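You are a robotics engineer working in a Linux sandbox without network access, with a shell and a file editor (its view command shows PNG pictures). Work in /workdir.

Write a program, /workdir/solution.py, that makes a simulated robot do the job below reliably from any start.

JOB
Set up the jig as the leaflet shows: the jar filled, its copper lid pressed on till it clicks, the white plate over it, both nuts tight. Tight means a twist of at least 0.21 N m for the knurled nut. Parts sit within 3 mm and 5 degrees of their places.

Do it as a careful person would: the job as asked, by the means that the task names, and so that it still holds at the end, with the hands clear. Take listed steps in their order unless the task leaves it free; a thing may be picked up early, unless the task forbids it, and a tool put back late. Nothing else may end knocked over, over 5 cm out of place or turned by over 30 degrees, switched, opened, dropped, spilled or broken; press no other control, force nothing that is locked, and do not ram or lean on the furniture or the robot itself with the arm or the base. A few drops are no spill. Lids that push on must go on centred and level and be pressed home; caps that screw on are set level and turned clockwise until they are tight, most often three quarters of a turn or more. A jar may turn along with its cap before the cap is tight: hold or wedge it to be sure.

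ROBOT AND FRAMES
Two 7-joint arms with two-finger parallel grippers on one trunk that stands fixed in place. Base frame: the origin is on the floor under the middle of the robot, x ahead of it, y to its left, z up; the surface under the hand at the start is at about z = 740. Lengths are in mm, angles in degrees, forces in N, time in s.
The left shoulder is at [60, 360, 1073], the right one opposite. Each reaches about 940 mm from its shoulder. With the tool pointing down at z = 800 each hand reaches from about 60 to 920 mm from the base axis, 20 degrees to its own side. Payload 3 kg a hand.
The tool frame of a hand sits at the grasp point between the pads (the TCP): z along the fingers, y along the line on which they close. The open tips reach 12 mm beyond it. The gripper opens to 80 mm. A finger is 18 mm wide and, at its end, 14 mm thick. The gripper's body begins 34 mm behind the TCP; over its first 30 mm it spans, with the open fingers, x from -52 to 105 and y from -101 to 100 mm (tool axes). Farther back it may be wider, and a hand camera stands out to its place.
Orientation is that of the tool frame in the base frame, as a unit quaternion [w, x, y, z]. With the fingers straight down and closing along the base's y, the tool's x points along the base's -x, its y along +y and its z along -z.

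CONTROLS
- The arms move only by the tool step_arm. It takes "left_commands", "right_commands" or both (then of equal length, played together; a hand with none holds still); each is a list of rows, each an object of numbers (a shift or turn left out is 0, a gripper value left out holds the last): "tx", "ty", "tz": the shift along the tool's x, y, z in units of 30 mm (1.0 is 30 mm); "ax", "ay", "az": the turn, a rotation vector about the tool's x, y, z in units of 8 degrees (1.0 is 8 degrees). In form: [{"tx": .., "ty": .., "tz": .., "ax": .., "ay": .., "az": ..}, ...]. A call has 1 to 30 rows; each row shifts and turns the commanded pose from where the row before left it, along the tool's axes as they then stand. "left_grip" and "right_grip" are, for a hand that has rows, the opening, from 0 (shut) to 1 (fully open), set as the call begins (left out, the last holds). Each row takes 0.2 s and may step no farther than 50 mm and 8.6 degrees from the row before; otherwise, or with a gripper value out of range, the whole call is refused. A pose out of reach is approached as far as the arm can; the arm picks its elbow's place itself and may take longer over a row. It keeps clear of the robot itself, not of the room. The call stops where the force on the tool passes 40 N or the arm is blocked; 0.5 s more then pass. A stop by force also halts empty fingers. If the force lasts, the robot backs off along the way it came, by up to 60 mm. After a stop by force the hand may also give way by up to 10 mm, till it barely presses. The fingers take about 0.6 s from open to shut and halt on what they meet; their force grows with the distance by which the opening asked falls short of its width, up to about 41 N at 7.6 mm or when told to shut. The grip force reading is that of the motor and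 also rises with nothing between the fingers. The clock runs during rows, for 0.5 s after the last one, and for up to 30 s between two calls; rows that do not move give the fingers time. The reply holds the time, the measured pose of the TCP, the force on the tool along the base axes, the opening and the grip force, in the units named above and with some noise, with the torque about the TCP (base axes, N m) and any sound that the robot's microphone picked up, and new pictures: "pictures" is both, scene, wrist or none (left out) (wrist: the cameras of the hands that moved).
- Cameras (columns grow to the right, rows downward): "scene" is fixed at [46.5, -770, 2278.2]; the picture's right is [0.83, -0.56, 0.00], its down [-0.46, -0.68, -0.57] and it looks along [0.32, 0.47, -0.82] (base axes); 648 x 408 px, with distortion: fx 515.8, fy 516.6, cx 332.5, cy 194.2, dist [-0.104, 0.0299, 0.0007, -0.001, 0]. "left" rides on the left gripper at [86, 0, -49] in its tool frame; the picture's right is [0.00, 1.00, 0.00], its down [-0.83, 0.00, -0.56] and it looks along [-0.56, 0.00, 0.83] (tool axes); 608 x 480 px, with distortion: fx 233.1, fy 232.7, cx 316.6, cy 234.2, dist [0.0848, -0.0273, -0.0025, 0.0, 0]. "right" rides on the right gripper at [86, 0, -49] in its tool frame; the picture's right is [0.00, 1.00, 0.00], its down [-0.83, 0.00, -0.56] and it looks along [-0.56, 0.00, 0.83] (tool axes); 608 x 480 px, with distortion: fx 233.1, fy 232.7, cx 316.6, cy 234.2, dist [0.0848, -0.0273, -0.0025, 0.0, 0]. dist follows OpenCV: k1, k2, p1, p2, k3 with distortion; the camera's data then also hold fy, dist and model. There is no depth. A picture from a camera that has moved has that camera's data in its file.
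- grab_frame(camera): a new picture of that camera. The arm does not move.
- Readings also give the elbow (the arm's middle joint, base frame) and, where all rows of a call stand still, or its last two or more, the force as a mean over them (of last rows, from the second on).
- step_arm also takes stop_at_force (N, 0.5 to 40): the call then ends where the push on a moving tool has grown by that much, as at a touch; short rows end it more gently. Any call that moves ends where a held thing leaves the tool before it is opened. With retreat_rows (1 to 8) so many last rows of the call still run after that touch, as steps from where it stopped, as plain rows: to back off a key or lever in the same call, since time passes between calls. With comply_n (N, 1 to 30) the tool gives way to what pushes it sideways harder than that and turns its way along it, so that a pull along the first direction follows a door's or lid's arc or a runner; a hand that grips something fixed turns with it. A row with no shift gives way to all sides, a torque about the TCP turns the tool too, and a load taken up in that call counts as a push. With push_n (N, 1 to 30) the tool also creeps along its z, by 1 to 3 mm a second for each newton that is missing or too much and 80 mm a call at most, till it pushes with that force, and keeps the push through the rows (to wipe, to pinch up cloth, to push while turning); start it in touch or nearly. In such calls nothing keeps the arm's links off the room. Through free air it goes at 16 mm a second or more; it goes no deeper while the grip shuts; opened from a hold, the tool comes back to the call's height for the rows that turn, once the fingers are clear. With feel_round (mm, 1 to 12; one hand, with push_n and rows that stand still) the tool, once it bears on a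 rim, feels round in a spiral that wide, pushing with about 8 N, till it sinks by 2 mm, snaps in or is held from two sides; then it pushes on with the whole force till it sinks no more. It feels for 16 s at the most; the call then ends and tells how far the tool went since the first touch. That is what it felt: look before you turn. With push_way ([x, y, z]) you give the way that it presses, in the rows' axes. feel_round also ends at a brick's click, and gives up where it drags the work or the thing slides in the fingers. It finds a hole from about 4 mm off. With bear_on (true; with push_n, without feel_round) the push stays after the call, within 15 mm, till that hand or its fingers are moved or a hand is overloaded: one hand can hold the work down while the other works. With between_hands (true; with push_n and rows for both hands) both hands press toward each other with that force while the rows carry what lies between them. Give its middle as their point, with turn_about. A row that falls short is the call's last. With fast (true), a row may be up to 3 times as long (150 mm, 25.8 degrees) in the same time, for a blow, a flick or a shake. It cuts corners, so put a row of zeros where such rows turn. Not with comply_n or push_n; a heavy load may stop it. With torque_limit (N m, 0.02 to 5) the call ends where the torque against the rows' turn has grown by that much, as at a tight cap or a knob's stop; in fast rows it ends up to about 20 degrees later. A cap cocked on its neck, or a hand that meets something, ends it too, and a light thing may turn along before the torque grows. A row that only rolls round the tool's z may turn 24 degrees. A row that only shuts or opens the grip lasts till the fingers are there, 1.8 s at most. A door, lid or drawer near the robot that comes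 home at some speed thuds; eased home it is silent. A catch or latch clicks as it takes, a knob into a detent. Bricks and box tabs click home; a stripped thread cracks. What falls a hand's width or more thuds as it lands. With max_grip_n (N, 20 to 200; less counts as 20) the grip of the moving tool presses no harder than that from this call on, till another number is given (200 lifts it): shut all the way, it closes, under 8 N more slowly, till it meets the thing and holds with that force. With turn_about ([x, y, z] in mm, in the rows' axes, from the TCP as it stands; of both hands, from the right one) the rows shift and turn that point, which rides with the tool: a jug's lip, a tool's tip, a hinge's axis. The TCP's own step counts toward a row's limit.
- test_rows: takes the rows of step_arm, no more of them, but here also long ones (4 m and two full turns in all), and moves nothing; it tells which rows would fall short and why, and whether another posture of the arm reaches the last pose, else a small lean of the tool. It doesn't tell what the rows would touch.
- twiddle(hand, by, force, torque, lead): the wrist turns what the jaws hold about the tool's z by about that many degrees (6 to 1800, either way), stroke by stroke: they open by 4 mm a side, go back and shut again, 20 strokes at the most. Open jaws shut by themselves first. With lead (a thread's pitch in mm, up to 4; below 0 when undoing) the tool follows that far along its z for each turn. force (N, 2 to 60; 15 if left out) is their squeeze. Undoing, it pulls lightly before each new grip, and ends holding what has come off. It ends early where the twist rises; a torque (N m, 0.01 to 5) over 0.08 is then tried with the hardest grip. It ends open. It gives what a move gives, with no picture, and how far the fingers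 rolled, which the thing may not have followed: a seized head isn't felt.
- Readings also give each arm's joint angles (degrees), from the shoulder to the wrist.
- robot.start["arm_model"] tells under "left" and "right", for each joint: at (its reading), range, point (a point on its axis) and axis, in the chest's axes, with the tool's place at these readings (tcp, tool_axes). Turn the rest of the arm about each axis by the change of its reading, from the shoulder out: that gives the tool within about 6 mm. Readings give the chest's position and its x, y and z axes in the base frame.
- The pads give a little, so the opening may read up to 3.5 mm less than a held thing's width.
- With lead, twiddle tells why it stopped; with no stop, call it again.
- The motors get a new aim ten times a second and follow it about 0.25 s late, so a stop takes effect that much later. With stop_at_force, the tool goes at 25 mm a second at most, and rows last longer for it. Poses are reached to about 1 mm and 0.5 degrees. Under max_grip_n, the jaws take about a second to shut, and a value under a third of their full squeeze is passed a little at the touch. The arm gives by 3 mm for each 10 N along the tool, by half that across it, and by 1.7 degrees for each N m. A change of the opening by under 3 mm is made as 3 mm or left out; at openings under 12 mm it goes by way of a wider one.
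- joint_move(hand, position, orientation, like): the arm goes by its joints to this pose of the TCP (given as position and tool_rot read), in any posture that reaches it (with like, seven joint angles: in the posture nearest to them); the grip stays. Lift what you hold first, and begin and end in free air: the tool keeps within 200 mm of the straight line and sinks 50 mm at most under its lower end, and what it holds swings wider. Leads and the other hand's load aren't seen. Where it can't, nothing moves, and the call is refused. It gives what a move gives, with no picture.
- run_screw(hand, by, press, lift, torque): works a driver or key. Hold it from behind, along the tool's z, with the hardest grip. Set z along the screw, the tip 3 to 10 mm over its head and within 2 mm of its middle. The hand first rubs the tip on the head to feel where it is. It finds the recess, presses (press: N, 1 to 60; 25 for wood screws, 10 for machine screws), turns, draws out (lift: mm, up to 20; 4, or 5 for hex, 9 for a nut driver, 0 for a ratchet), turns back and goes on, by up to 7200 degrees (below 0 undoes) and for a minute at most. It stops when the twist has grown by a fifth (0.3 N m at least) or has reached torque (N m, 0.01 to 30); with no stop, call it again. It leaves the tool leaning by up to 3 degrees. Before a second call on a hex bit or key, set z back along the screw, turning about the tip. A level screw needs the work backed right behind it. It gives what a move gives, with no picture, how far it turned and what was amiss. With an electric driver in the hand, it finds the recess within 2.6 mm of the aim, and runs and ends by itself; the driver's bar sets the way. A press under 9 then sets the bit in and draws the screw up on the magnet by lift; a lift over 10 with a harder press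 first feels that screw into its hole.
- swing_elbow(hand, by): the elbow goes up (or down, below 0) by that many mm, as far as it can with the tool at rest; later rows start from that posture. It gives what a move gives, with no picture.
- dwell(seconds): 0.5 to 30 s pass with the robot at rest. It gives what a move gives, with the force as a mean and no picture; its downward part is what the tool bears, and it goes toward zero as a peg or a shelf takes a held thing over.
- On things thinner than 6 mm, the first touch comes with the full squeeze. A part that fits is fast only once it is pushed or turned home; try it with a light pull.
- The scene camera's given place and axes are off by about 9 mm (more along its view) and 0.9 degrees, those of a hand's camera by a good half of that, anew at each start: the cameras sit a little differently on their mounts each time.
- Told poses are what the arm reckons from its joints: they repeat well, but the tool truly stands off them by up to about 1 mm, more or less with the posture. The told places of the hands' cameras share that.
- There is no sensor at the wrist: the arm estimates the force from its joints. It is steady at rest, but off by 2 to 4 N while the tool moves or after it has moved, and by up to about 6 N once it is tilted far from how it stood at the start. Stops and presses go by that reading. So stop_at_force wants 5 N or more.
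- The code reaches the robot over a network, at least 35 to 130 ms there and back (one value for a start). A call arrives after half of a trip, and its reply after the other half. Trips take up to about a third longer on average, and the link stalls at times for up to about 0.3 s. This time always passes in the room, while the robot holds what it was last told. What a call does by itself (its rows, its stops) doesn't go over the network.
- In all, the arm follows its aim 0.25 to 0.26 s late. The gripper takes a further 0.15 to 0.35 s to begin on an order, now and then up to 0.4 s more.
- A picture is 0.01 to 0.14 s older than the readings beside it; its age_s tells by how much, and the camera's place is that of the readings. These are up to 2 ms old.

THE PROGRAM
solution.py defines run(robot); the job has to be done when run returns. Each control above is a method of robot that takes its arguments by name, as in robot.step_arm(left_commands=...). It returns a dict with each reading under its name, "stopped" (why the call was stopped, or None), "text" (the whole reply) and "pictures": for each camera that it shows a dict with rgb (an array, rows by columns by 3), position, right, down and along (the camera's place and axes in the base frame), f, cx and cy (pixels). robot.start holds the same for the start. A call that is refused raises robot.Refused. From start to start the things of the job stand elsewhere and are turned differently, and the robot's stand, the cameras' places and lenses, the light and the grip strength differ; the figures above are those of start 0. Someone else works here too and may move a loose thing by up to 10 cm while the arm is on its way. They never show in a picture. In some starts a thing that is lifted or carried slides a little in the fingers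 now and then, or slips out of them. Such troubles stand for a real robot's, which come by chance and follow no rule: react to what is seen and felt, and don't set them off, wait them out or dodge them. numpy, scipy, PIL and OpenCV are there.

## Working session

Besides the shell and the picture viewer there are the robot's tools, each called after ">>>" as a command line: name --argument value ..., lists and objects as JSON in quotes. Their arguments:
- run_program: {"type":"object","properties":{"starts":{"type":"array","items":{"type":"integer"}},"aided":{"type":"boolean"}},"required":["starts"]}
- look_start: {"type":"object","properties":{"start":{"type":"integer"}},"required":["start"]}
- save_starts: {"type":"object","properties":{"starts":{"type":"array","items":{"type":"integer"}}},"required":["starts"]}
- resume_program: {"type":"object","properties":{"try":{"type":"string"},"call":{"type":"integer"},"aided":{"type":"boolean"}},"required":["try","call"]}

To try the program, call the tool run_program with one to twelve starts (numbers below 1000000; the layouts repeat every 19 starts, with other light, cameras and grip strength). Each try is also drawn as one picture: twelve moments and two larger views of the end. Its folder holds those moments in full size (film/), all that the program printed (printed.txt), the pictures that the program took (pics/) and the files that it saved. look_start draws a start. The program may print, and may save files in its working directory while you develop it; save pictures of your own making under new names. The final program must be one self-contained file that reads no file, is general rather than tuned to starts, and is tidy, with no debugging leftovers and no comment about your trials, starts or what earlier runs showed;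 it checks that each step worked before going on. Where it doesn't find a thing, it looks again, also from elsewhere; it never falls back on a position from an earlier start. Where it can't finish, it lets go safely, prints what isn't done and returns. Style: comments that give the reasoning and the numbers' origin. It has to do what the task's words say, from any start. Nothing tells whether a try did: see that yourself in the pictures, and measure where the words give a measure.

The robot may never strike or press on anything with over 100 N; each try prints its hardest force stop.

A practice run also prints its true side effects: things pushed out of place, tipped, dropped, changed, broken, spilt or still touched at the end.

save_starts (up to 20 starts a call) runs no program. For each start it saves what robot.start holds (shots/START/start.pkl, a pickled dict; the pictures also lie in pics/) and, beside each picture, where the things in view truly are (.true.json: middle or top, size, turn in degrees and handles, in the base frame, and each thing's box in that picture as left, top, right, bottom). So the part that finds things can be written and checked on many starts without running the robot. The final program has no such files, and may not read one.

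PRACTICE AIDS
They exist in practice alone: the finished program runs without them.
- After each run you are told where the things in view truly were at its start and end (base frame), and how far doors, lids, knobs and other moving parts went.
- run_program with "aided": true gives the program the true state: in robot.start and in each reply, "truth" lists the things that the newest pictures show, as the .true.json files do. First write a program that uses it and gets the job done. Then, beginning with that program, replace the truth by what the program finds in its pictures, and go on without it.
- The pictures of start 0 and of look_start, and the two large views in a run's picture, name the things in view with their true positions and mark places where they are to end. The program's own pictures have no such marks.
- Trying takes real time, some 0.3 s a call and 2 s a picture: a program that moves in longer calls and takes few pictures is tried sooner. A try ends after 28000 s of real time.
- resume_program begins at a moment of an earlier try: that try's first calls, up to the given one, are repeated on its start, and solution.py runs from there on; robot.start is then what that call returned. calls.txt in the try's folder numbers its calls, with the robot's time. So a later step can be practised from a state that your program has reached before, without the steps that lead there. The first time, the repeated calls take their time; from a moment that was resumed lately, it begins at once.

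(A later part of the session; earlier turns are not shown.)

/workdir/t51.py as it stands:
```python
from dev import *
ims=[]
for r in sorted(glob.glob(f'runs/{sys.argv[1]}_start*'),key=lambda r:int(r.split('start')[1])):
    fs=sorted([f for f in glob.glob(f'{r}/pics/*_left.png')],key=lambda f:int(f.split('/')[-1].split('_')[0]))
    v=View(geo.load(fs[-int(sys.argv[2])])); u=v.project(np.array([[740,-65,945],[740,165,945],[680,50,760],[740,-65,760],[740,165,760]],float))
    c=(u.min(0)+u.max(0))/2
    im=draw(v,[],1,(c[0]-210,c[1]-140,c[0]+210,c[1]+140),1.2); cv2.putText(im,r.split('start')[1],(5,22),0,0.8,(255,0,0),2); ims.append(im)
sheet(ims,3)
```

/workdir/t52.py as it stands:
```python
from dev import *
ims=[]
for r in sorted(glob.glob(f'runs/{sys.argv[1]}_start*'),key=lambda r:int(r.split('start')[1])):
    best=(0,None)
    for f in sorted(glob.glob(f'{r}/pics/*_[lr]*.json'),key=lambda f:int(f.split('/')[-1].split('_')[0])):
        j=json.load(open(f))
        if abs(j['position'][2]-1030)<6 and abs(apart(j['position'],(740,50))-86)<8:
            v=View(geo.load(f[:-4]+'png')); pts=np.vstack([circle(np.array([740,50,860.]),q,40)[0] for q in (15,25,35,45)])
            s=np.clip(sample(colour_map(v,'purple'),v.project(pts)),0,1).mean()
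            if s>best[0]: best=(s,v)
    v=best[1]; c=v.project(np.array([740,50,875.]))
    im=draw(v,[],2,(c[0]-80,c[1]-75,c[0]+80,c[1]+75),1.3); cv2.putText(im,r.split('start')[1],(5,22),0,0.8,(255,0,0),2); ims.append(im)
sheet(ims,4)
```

View /workdir/v/a.png

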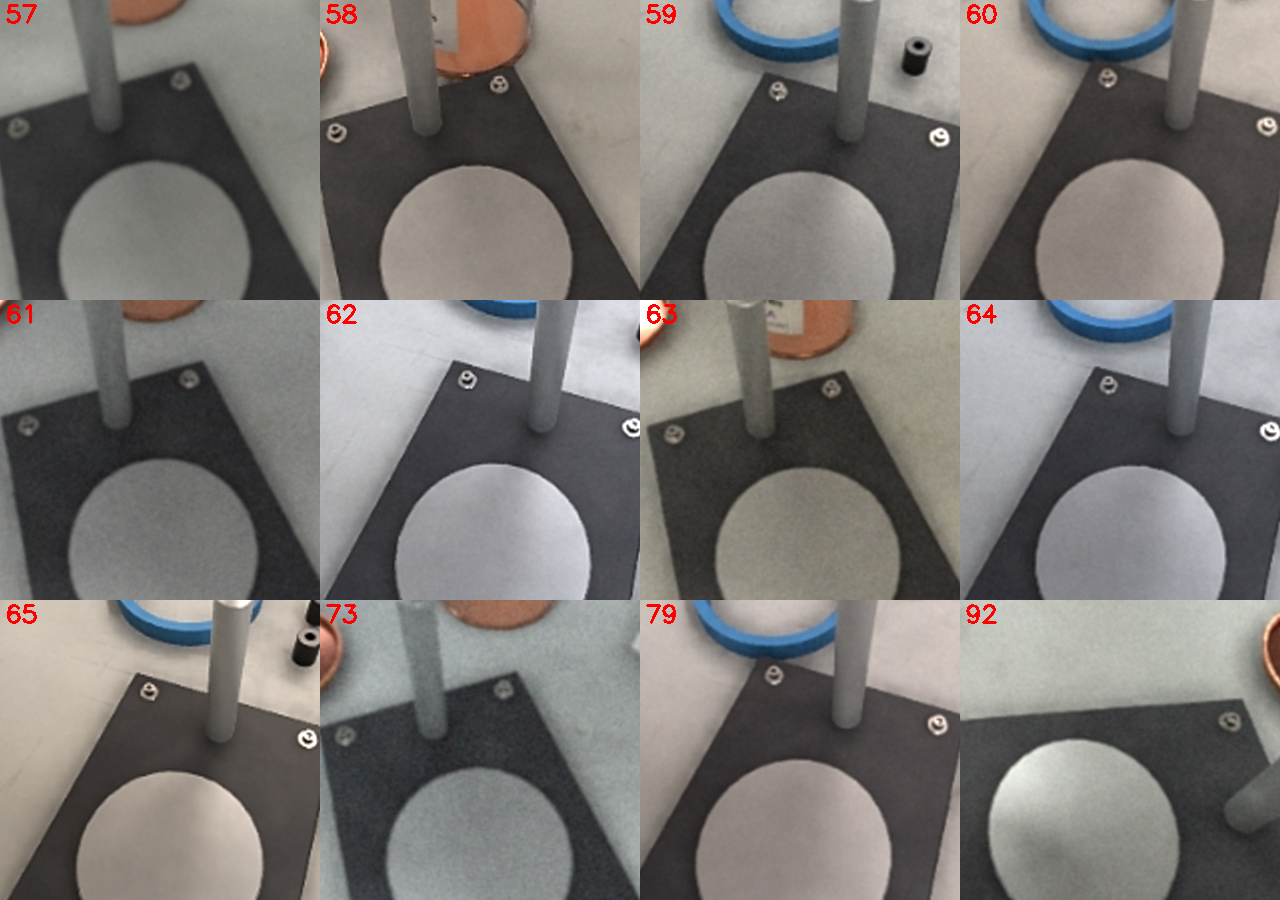

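>>> run_program --starts '[1909,3810,5711,7612,9513,11414,13315,15217,17118,19001]'

```text
start 1909: the program ran to its end; ended at 1176 s after 518 calls; force stops 0; side effects: none; picture: runs/059_start1909/film.png
truly, at the start (base frame, mm): nest ring middle [869.0, -174.0, 749.0], turned -91.0 degrees; sample jar middle [810.0, 281.0, 811.0], turned -65.0 degrees; white hold-down plate middle [600.0, -275.0, 759.0], turned -107.0 degrees; sample bundle middle [611.0, 436.0, 795.0], turned -136.0 degrees; sample bundle middle [685.0, 408.0, 795.0], turned -80.0 degrees; sample bundle middle [778.0, 425.0, 795.0], turned -54.0 degrees; black spacer middle [729.0, -178.0, 752.0], turned -123.0 degrees; thick washer middle [695.0, -288.0, 744.0], turned -96.0 degrees; black spacer middle [663.0, -92.0, 752.0], turned -119.0 degrees; thick washer middle [713.0, -376.0, 744.0], turned -110.0 degrees; copper sample lid middle [636.0, 273.0, 747.0], turned -76.0 degrees; knurled nut middle [760.0, -324.0, 748.0], turned -109.0 degrees; knurled nut middle [746.0, -236.0, 748.0], turned -112.0 degrees; plate rest middle [600.0, -275.0, 747.0], turned -107.0 degrees
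truly, at the end (base frame, mm): nest ring middle [740.0, 49.0, 761.0], turned -109.0 degrees; sample jar middle [739.0, 49.0, 827.0], turned -90.0 degrees; white hold-down plate middle [740.0, 50.0, 907.0], turned -90.0 degrees; sample bundle middle [741.0, 24.0, 815.0], turned -132.0 degrees; sample bundle middle [714.0, 60.0, 815.0], turned -53.0 degrees; thick washer middle [740.0, -45.0, 916.0], turned -97.0 degrees; thick washer middle [740.0, 145.0, 916.0], turned -106.0 degrees; copper sample lid middle [739.0, 49.0, 894.0], turned -74.0 degrees; knurled nut middle [740.0, 145.0, 929.0], turned -136.0 degrees; knurled nut middle [740.0, -45.0, 929.0], turned -141.0 degrees; plate rest middle [600.0, -275.0, 747.0], turned -107.0 degrees

start 3810: the program ran to its end; ended at 1211 s after 538 calls; force stops 0; side effects: none; picture: runs/059_start3810/film.png
truly, at the start (base frame, mm): nest ring middle [804.0, -165.0, 749.0], turned -104.0 degrees; sample jar middle [826.0, 238.0, 811.0], turned -81.0 degrees; white hold-down plate middle [613.0, -169.0, 759.0], turned -80.0 degrees; sample bundle middle [637.0, 386.0, 795.0], turned -98.0 degrees; sample bundle middle [716.0, 382.0, 795.0], turned -111.0 degrees; sample bundle middle [900.0, 402.0, 795.0], turned -86.0 degrees; black spacer middle [695.0, -104.0, 752.0], turned -98.0 degrees; thick washer middle [727.0, -278.0, 744.0], turned -91.0 degrees; black spacer middle [694.0, -216.0, 752.0], turned -96.0 degrees; thick washer middle [685.0, -333.0, 744.0], turned -85.0 degrees; copper sample lid middle [677.0, 264.0, 747.0], turned -95.0 degrees; knurled nut middle [753.0, -341.0, 748.0], turned -77.0 degrees; knurled nut middle [893.0, -308.0, 748.0], turned -95.0 degrees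; plate rest middle [613.0, -169.0, 747.0], turned -80.0 degrees
truly, at the end (base frame, mm): nest ring middle [740.0, 49.0, 761.0], turned -105.0 degrees; sample jar middle [740.0, 51.0, 827.0], turned -90.0 degrees; white hold-down plate middle [740.0, 50.0, 907.0], turned -90.0 degrees; sample bundle middle [720.0, 66.0, 815.0], turned -103.0 degrees; sample bundle middle [740.0, 21.0, 815.0], turned -109.0 degrees; thick washer middle [740.0, 145.0, 916.0], turned -85.0 degrees; copper sample lid middle [740.0, 51.0, 894.0], turned -96.0 degrees; knurled nut middle [740.0, -45.0, 929.0], turned -100.0 degrees; knurled nut middle [740.0, 145.0, 929.0], turned -119.0 degrees
the right washer: the washer slipped from the fingers; looking again

start 5711: the program ran to its end; ended at 1222 s after 570 calls; force stops 0; side effects: none; picture: runs/059_start5711/film.png
truly, at the start (base frame, mm): nest ring middle [800.0, -180.0, 749.0], turned -76.0 degrees; sample jar middle [818.0, 253.0, 811.0], turned -47.0 degrees; white hold-down plate middle [585.0, -198.0, 759.0], turned -94.0 degrees; sample bundle middle [606.0, 381.0, 795.0], turned -88.0 degrees; sample bundle middle [698.0, 425.0, 795.0], turned -100.0 degrees; sample bundle middle [790.0, 437.0, 795.0], turned -34.0 degrees; black spacer middle [557.0, -39.0, 752.0], turned -86.0 degrees; thick washer middle [668.0, -263.0, 744.0], turned -121.0 degrees; black spacer middle [686.0, -163.0, 752.0], turned -59.0 degrees; thick washer middle [658.0, -314.0, 744.0], turned -119.0 degrees; copper sample lid middle [652.0, 250.0, 747.0], turned -82.0 degrees; knurled nut middle [770.0, -298.0, 748.0], turned -96.0 degrees; knurled nut middle [779.0, -362.0, 748.0], turned -112.0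 degrees; plate rest middle [585.0, -198.0, 747.0], turned -94.0 degrees
truly, at the end (base frame, mm): nest ring middle [739.0, 50.0, 761.0], turned -76.0 degrees; sample jar middle [740.0, 49.0, 827.0], turned -90.0 degrees; white hold-down plate middle [740.0, 49.0, 907.0], turned -90.0 degrees; sample bundle middle [749.0, 26.0, 815.0], turned -96.0 degrees; sample bundle middle [719.0, 63.0, 815.0], turned -34.0 degrees; thick washer middle [740.0, -45.0, 916.0], turned -129.0 degrees; thick washer middle [740.0, 145.0, 916.0], turned -119.0 degrees; copper sample lid middle [740.0, 49.0, 894.0], turned -85.0 degrees; knurled nut middle [740.0, -45.0, 929.0], turned -121.0 degrees; knurled nut middle [740.0, 145.0, 929.0], turned -127.0 degrees
the lid: the lid at (652, 250) is not where it was; looking again
the left nut: the nut slipped from the fingers; looking again

start 7612: the program ran to its end; ended at 1199 s after 531 calls; force stops 0; side effects: none; picture: runs/059_start7612/film.png
truly, at the start (base frame, mm): nest ring middle [912.0, -180.0, 749.0], turned -105.0 degrees; sample jar middle [805.0, 259.0, 811.0], turned -65.0 degrees; white hold-down plate middle [587.0, -247.0, 759.0], turned -92.0 degrees; sample bundle middle [575.0, 439.0, 795.0], turned -97.0 degrees; sample bundle middle [663.0, 422.0, 795.0], turned -110.0 degrees; sample bundle middle [847.0, 383.0, 795.0], turned -57.0 degrees; black spacer middle [737.0, -178.0, 752.0], turned -88.0 degrees; thick washer middle [684.0, -244.0, 744.0], turned -99.0 degrees; black spacer middle [743.0, -126.0, 752.0], turned -100.0 degrees; thick washer middle [678.0, -358.0, 744.0], turned -105.0 degrees; copper sample lid middle [624.0, 213.0, 747.0], turned -87.0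 degrees; knurled nut middle [748.0, -229.0, 748.0], turned -122.0 degrees; knurled nut middle [762.0, -307.0, 748.0], turned -112.0 degrees; plate rest middle [587.0, -247.0, 747.0], turned -92.0 degrees
truly, at the end (base frame, mm): nest ring middle [740.0, 51.0, 761.0], turned -117.0 degrees; sample jar middle [740.0, 51.0, 827.0], turned -90.0 degrees; white hold-down plate middle [740.0, 51.0, 907.0], turned -90.0 degrees; sample bundle middle [745.0, 24.0, 815.0], turned -94.0 degrees; thick washer middle [740.0, -45.0, 916.0], turned -100.0 degrees; thick washer middle [740.0, 145.0, 916.0], turned -106.0 degrees; copper sample lid middle [740.0, 51.0, 894.0], turned -85.0 degrees; knurled nut middle [740.0, -45.0, 929.0], turned -152.0 degrees; knurled nut middle [740.0, 145.0, 929.0], turned -141.0 degrees; plate rest middle [587.0, -247.0, 747.0], turned -92.0 degrees

start 9513: the program ran to its end; ended at 1228 s after 543 calls; force stops 0; side effects: none; picture: runs/059_start9513/film.png
truly, at the start (base frame, mm): nest ring middle [800.0, -178.0, 749.0], turned -104.0 degrees; sample jar middle [804.0, 281.0, 811.0], turned -49.0 degrees; white hold-down plate middle [603.0, -184.0, 759.0], turned -91.0 degrees; sample bundle middle [582.0, 429.0, 795.0], turned -148.0 degrees; sample bundle middle [666.0, 427.0, 795.0], turned -85.0 degrees; sample bundle middle [751.0, 436.0, 795.0], turned -75.0 degrees; black spacer middle [687.0, -138.0, 752.0], turned -61.0 degrees; thick washer middle [676.0, -242.0, 744.0], turned -93.0 degrees; black spacer middle [665.0, -180.0, 752.0], turned -85.0 degrees; thick washer middle [822.0, -330.0, 744.0], turned -74.0 degrees; copper sample lid middle [635.0, 312.0, 747.0], turned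 -101.0 degrees; knurled nut middle [770.0, -322.0, 748.0], turned -67.0 degrees; knurled nut middle [887.0, -310.0, 748.0], turned -77.0 degrees; plate rest middle [603.0, -184.0, 747.0], turned -91.0 degrees
truly, at the end (base frame, mm): nest ring middle [740.0, 50.0, 761.0], turned -105.0 degrees; sample jar middle [740.0, 50.0, 827.0], turned -90.0 degrees; white hold-down plate middle [740.0, 50.0, 907.0], turned -90.0 degrees; sample bundle middle [719.0, 68.0, 815.0], turned -155.0 degrees; sample bundle middle [740.0, 24.0, 815.0], turned -84.0 degrees; thick washer middle [741.0, 145.0, 916.0], turned -73.0 degrees; copper sample lid middle [740.0, 50.0, 894.0], turned -106.0 degrees; knurled nut middle [740.0, -45.0, 929.0], turned -97.0 degrees; knurled nut middle [740.0, 145.0, 929.0], turned -107.0 degrees
the plate: the plate slipped from the fingers; looking again

start 11414: the program ran to its end; ended at 1221 s after 497 calls; force stops 0; side effects: none; picture: runs/059_start11414/film.png
truly, at the start (base frame, mm): nest ring middle [889.0, -194.0, 749.0], turned -72.0 degrees; sample jar middle [834.0, 281.0, 811.0], turned -95.0 degrees; white hold-down plate middle [579.0, -177.0, 759.0], turned -96.0 degrees; sample bundle middle [641.0, 408.0, 795.0], turned -92.0 degrees; sample bundle middle [715.0, 426.0, 795.0], turned -93.0 degrees; sample bundle middle [810.0, 440.0, 795.0], turned -43.0 degrees; black spacer middle [704.0, -141.0, 752.0], turned -106.0 degrees; thick washer middle [714.0, -255.0, 744.0], turned -100.0 degrees; black spacer middle [649.0, -141.0, 752.0], turned -100.0 degrees; thick washer middle [646.0, -353.0, 744.0], turned -73.0 degrees; copper sample lid middle [680.0, 298.0, 747.0], turned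 -79.0 degrees; knurled nut middle [733.0, -196.0, 748.0], turned -114.0 degrees; knurled nut middle [861.0, -332.0, 748.0], turned -103.0 degrees; plate rest middle [579.0, -177.0, 747.0], turned -96.0 degrees
truly, at the end (base frame, mm): nest ring middle [741.0, 50.0, 761.0], turned -71.0 degrees; sample jar middle [740.0, 50.0, 827.0], turned -90.0 degrees; white hold-down plate middle [741.0, 50.0, 907.0], turned -90.0 degrees; sample bundle middle [742.0, 24.0, 815.0], turned -89.0 degrees; thick washer middle [740.0, 145.0, 916.0], turned -74.0 degrees; copper sample lid middle [740.0, 50.0, 894.0], turned -79.0 degrees; knurled nut middle [740.0, 145.0, 929.0], turned -136.0 degrees

start 13315: the program ran to its end; ended at 1220 s after 543 calls; force stops 0; side effects: none; picture: runs/059_start13315/film.png
truly, at the start (base frame, mm): nest ring middle [877.0, -189.0, 749.0], turned -113.0 degrees; sample jar middle [797.0, 286.0, 811.0], turned -71.0 degrees; white hold-down plate middle [581.0, -274.0, 759.0], turned -81.0 degrees; sample bundle middle [596.0, 394.0, 795.0], turned -94.0 degrees; sample bundle middle [704.0, 418.0, 795.0], turned -88.0 degrees; sample bundle middle [827.0, 448.0, 795.0], turned -79.0 degrees; black spacer middle [593.0, -76.0, 752.0], turned -69.0 degrees; thick washer middle [664.0, -267.0, 744.0], turned -69.0 degrees; black spacer middle [659.0, -88.0, 752.0], turned -107.0 degrees; thick washer middle [684.0, -316.0, 744.0], turned -117.0 degrees; copper sample lid middle [646.0, 270.0, 747.0], turned -83.0 degrees; knurled nut middle [737.0, -208.0, 748.0], turned -118.0 degrees; knurled nut middle [788.0, -325.0, 748.0], turned -80.0 degrees; plate rest middle [581.0, -274.0, 747.0], turned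 -81.0 degrees
truly, at the end (base frame, mm): nest ring middle [740.0, 50.0, 761.0], turned -136.0 degrees; sample jar middle [740.0, 50.0, 827.0], turned -88.0 degrees; white hold-down plate middle [740.0, 51.0, 907.0], turned -90.0 degrees; sample bundle middle [717.0, 64.0, 815.0], turned -95.0 degrees; sample bundle middle [761.0, 66.0, 815.0], turned -101.0 degrees; sample bundle middle [741.0, 25.0, 815.0], turned -72.0 degrees; thick washer middle [741.0, 145.0, 916.0], turned -118.0 degrees; copper sample lid middle [740.0, 50.0, 894.0], turned -79.0 degrees; knurled nut middle [740.0, 145.0, 929.0], turned -97.0 degrees; plate rest middle [581.0, -274.0, 747.0], turned -81.0 degrees
the ring: the ring slipped from the fingers; looking again

start 15217: the program ran to its end; ended at 1232 s after 537 calls; force stops 0; side effects: none; picture: runs/059_start15217/film.png
truly, at the start (base frame, mm): nest ring middle [814.0, -152.0, 749.0], turned -91.0 degrees; sample jar middle [835.0, 274.0, 811.0], turned -49.0 degrees; white hold-down plate middle [571.0, -128.0, 759.0], turned -93.0 degrees; sample bundle middle [641.0, 458.0, 795.0], turned -97.0 degrees; sample bundle middle [713.0, 414.0, 795.0], turned -105.0 degrees; sample bundle middle [832.0, 395.0, 795.0], turned -66.0 degrees; black spacer middle [661.0, -127.0, 752.0], turned -85.0 degrees; thick washer middle [647.0, -174.0, 744.0], turned -73.0 degrees; black spacer middle [710.0, -183.0, 752.0], turned -79.0 degrees; thick washer middle [684.0, -322.0, 744.0], turned -102.0 degrees; copper sample lid middle [598.0, 187.0, 747.0], turned -90.0 degrees; knurled nut middle [815.0, -258.0, 748.0], turned -92.0 degrees; knurled nut middle [866.0, -304.0, 748.0], turned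 -79.0 degrees; plate rest middle [571.0, -128.0, 747.0], turned -93.0 degrees
truly, at the end (base frame, mm): nest ring middle [740.0, 50.0, 761.0], turned -90.0 degrees; sample jar middle [740.0, 50.0, 827.0], turned -90.0 degrees; white hold-down plate middle [740.0, 49.0, 907.0], turned -90.0 degrees; sample bundle middle [738.0, 23.0, 815.0], turned -102.0 degrees; thick washer middle [740.0, 145.0, 916.0], turned -102.0 degrees; copper sample lid middle [740.0, 50.0, 894.0], turned -95.0 degrees; knurled nut middle [740.0, 145.0, 929.0], turned -107.0 degrees
the ring: the ring at (814, -152) is not where it was; looking again

start 17118: the program ran to its end; ended at 1262 s after 567 calls; force stops 0; side effects: none; picture: runs/059_start17118/film.png
truly, at the start (base frame, mm): nest ring middle [799.0, -175.0, 749.0], turned -77.0 degrees; sample jar middle [835.0, 281.0, 811.0], turned -63.0 degrees; white hold-down plate middle [615.0, -138.0, 759.0], turned -89.0 degrees; sample bundle middle [587.0, 424.0, 795.0], turned -130.0 degrees; sample bundle middle [670.0, 436.0, 795.0], turned -67.0 degrees; sample bundle middle [773.0, 413.0, 795.0], turned -45.0 degrees; black spacer middle [672.0, -113.0, 752.0], turned -89.0 degrees; thick washer middle [684.0, -256.0, 744.0], turned -74.0 degrees; black spacer middle [681.0, -172.0, 752.0], turned -83.0 degrees; thick washer middle [722.0, -331.0, 744.0], turned -96.0 degrees; copper sample lid middle [644.0, 242.0, 747.0], turned -126.0 degrees; knurled nut middle [776.0, -334.0, 748.0], turned -97.0 degrees; knurled nut middle [857.0, -325.0, 748.0], turned -116.0 degrees; plate rest middle [615.0, -138.0, 747.0], turned -89.0 degrees
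truly, at the end (base frame, mm): nest ring middle [740.0, 49.0, 761.0], turned -78.0 degrees; sample jar middle [739.0, 50.0, 827.0], turned -90.0 degrees; white hold-down plate middle [740.0, 49.0, 907.0], turned -90.0 degrees; sample bundle middle [741.0, 24.0, 815.0], turned -131.0 degrees; sample bundle middle [717.0, 64.0, 815.0], turned -73.0 degrees; thick washer middle [740.0, -45.0, 916.0], turned -74.0 degrees; thick washer middle [740.0, 144.0, 916.0], turned -96.0 degrees; copper sample lid middle [739.0, 50.0, 894.0], turned -124.0 degrees; knurled nut middle [740.0, -45.0, 929.0], turned -122.0 degrees; knurled nut middle [740.0, 145.0, 929.0], turned -135.0 degrees
the jar: the jar at (835, 281) is not where it was; looking again
bundle 3: the bundle slipped from the fingers; looking again

start 19001: the program ran to its end; ended at 1465 s after 652 calls; force stops 0; side effects: none; picture: runs/059_start19001/film.png
truly, at the start (base frame, mm): nest ring middle [810.0, -155.0, 749.0], turned -86.0 degrees; sample jar middle [801.0, 234.0, 811.0], turned -65.0 degrees; white hold-down plate middle [597.0, -220.0, 759.0], turned -79.0 degrees; sample bundle middle [631.0, 399.0, 795.0], turned -124.0 degrees; sample bundle middle [715.0, 376.0, 795.0], turned -60.0 degrees; sample bundle middle [922.0, 371.0, 795.0], turned -25.0 degrees; black spacer middle [652.0, -16.0, 752.0], turned -77.0 degrees; thick washer middle [683.0, -289.0, 744.0], turned -87.0 degrees; black spacer middle [708.0, -120.0, 752.0], turned -92.0 degrees; thick washer middle [704.0, -355.0, 744.0], turned -60.0 degrees; copper sample lid middle [634.0, 245.0, 747.0], turned -97.0 degrees; knurled nut middle [741.0, -300.0, 748.0], turned -55.0 degrees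; knurled nut middle [894.0, -308.0, 748.0], turned -90.0 degrees; plate rest middle [597.0, -220.0, 747.0], turned -79.0 degrees
truly, at the end (base frame, mm): nest ring middle [739.0, 50.0, 761.0], turned -86.0 degrees; sample jar middle [740.0, 50.0, 827.0], turned -87.0 degrees; white hold-down plate middle [740.0, 50.0, 907.0], turned -90.0 degrees; sample bundle middle [716.0, 65.0, 815.0], turned -129.0 degrees; sample bundle middle [763.0, 66.0, 815.0], turned -82.0 degrees; sample bundle middle [735.0, 25.0, 815.0], turned -122.0 degrees; thick washer middle [740.0, -45.0, 916.0], turned -86.0 degrees; thick washer middle [740.0, 145.0, 916.0], turned -66.0 degrees; copper sample lid middle [740.0, 50.0, 894.0], turned -97.0 degrees; knurled nut middle [740.0, -45.0, 929.0], turned -86.0 degrees; knurled nut middle [740.0, 145.0, 929.0], turned -123.0 degrees
the left washer: the washer slipped from the fingers; looking again
the left nut: the nut slipped from the fingers; looking again
```

```bash
cd /workdir; sed -i 's/-1030)<6/-1040)<6/; s/<8:/<14:/; s/sheet(ims,4)/sheet(ims,6,"\/workdir\/v\/b.png",0.7)/' t52.py && python t52.py "05[89]" && python t51.py 059 2
```

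```text
(no output)
```

View /workdir/v/b.png

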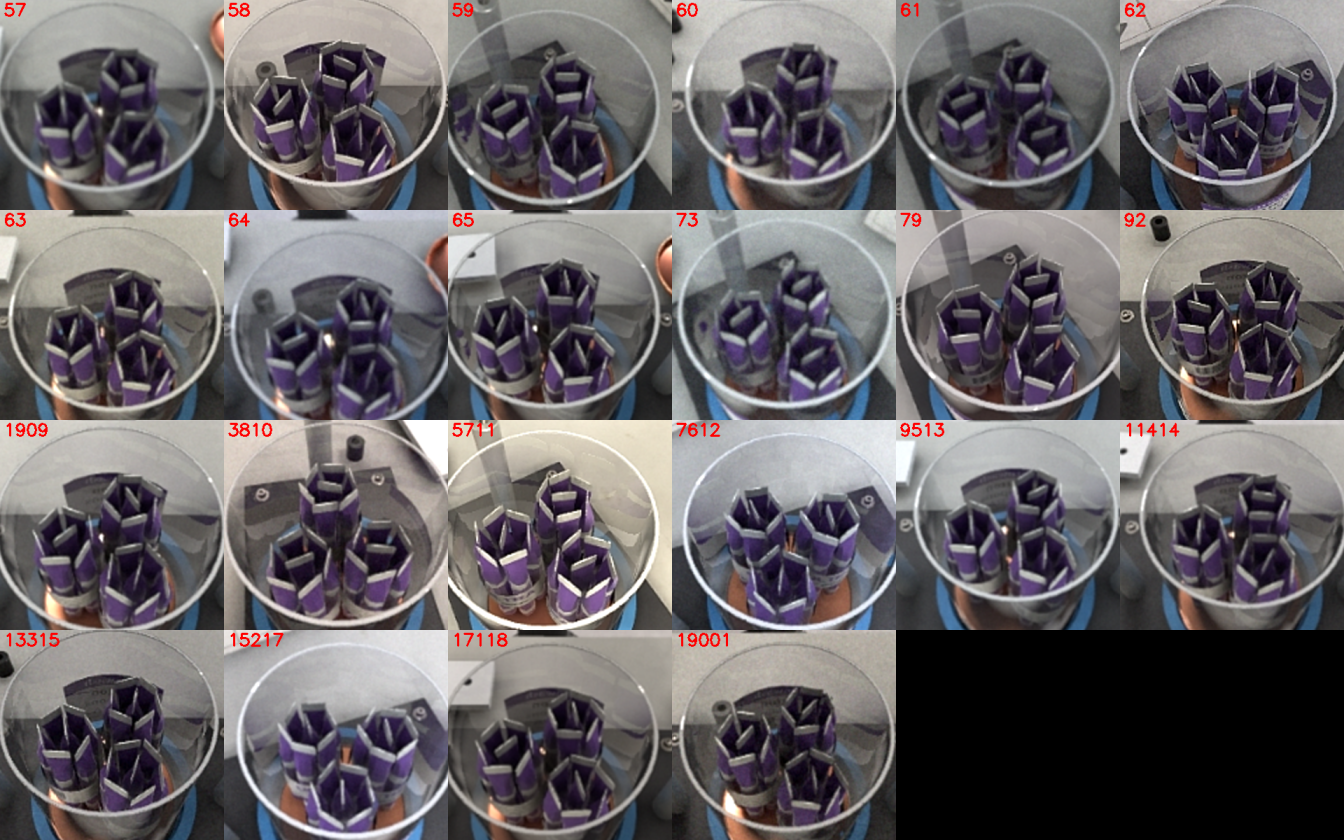

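View /workdir/v/a.png

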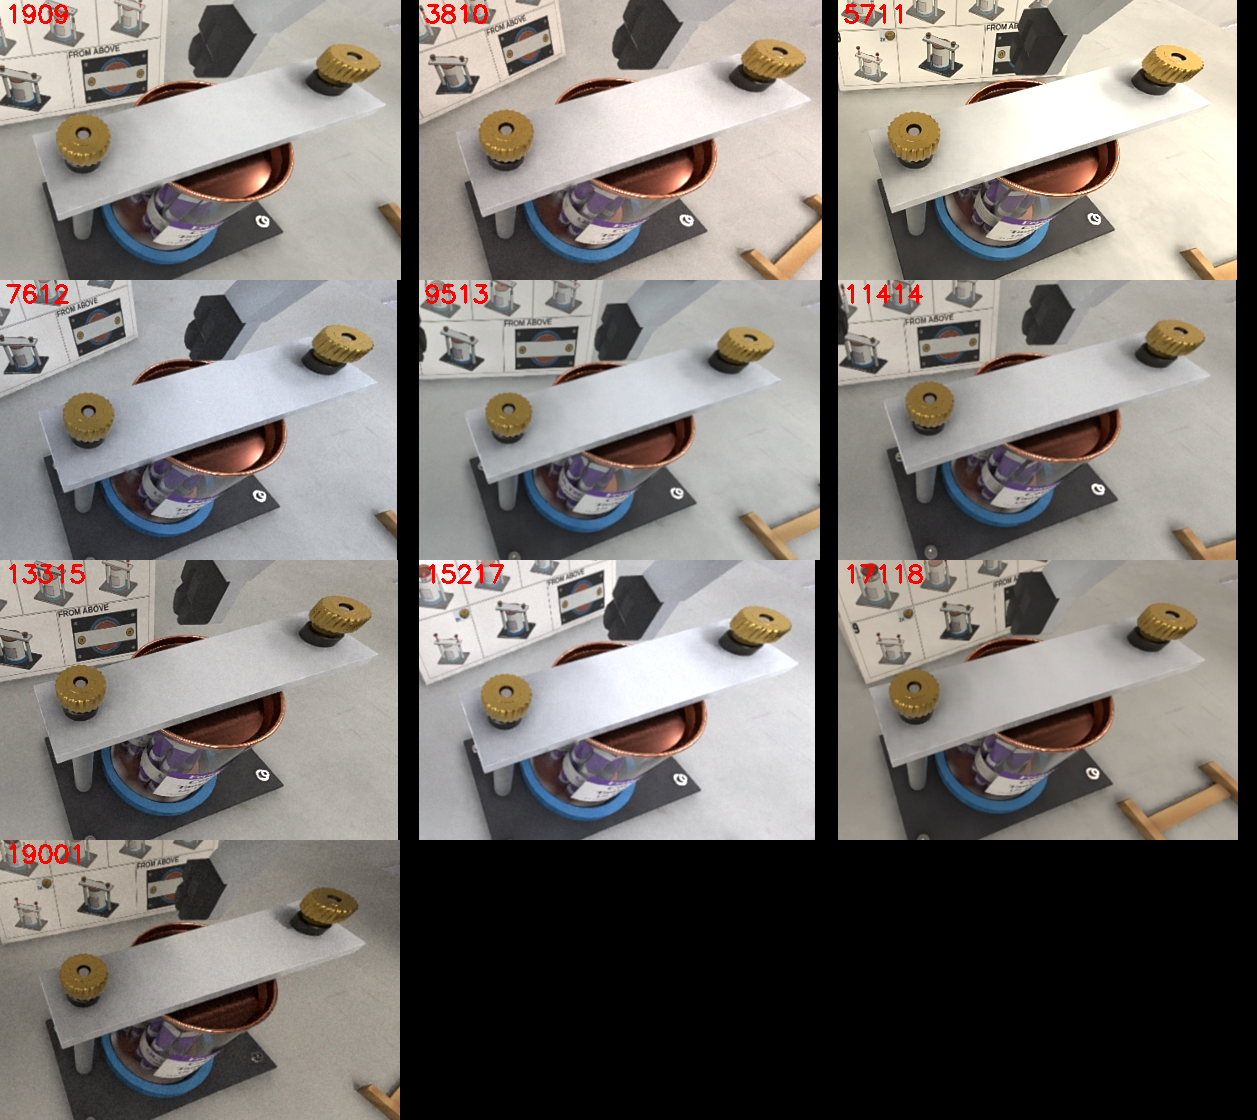

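```bash
cd /workdir && cmp solution.py runs/059_start19001/solution.py && cmp solution.py runs/058_start57/solution.py && echo identical; grep -nE "open\(|pickle|truth|self\.note|imwrite|\.save\(" solution.py; grep -niE "#.*(trial|start [0-9]|earlier run|practice)" solution.py; cat runs/05[89]_start*/printed.txt | grep -c slipped; grep -l slipped runs/05[89]_start*/printed.txt | wc -l; grep -l "not where" runs/05[89]_start*/printed.txt | wc -l; grep -l Stopped runs/05[89]_start*/printed.txt | wc -l
```

```text
identical
11
8
7
0
```

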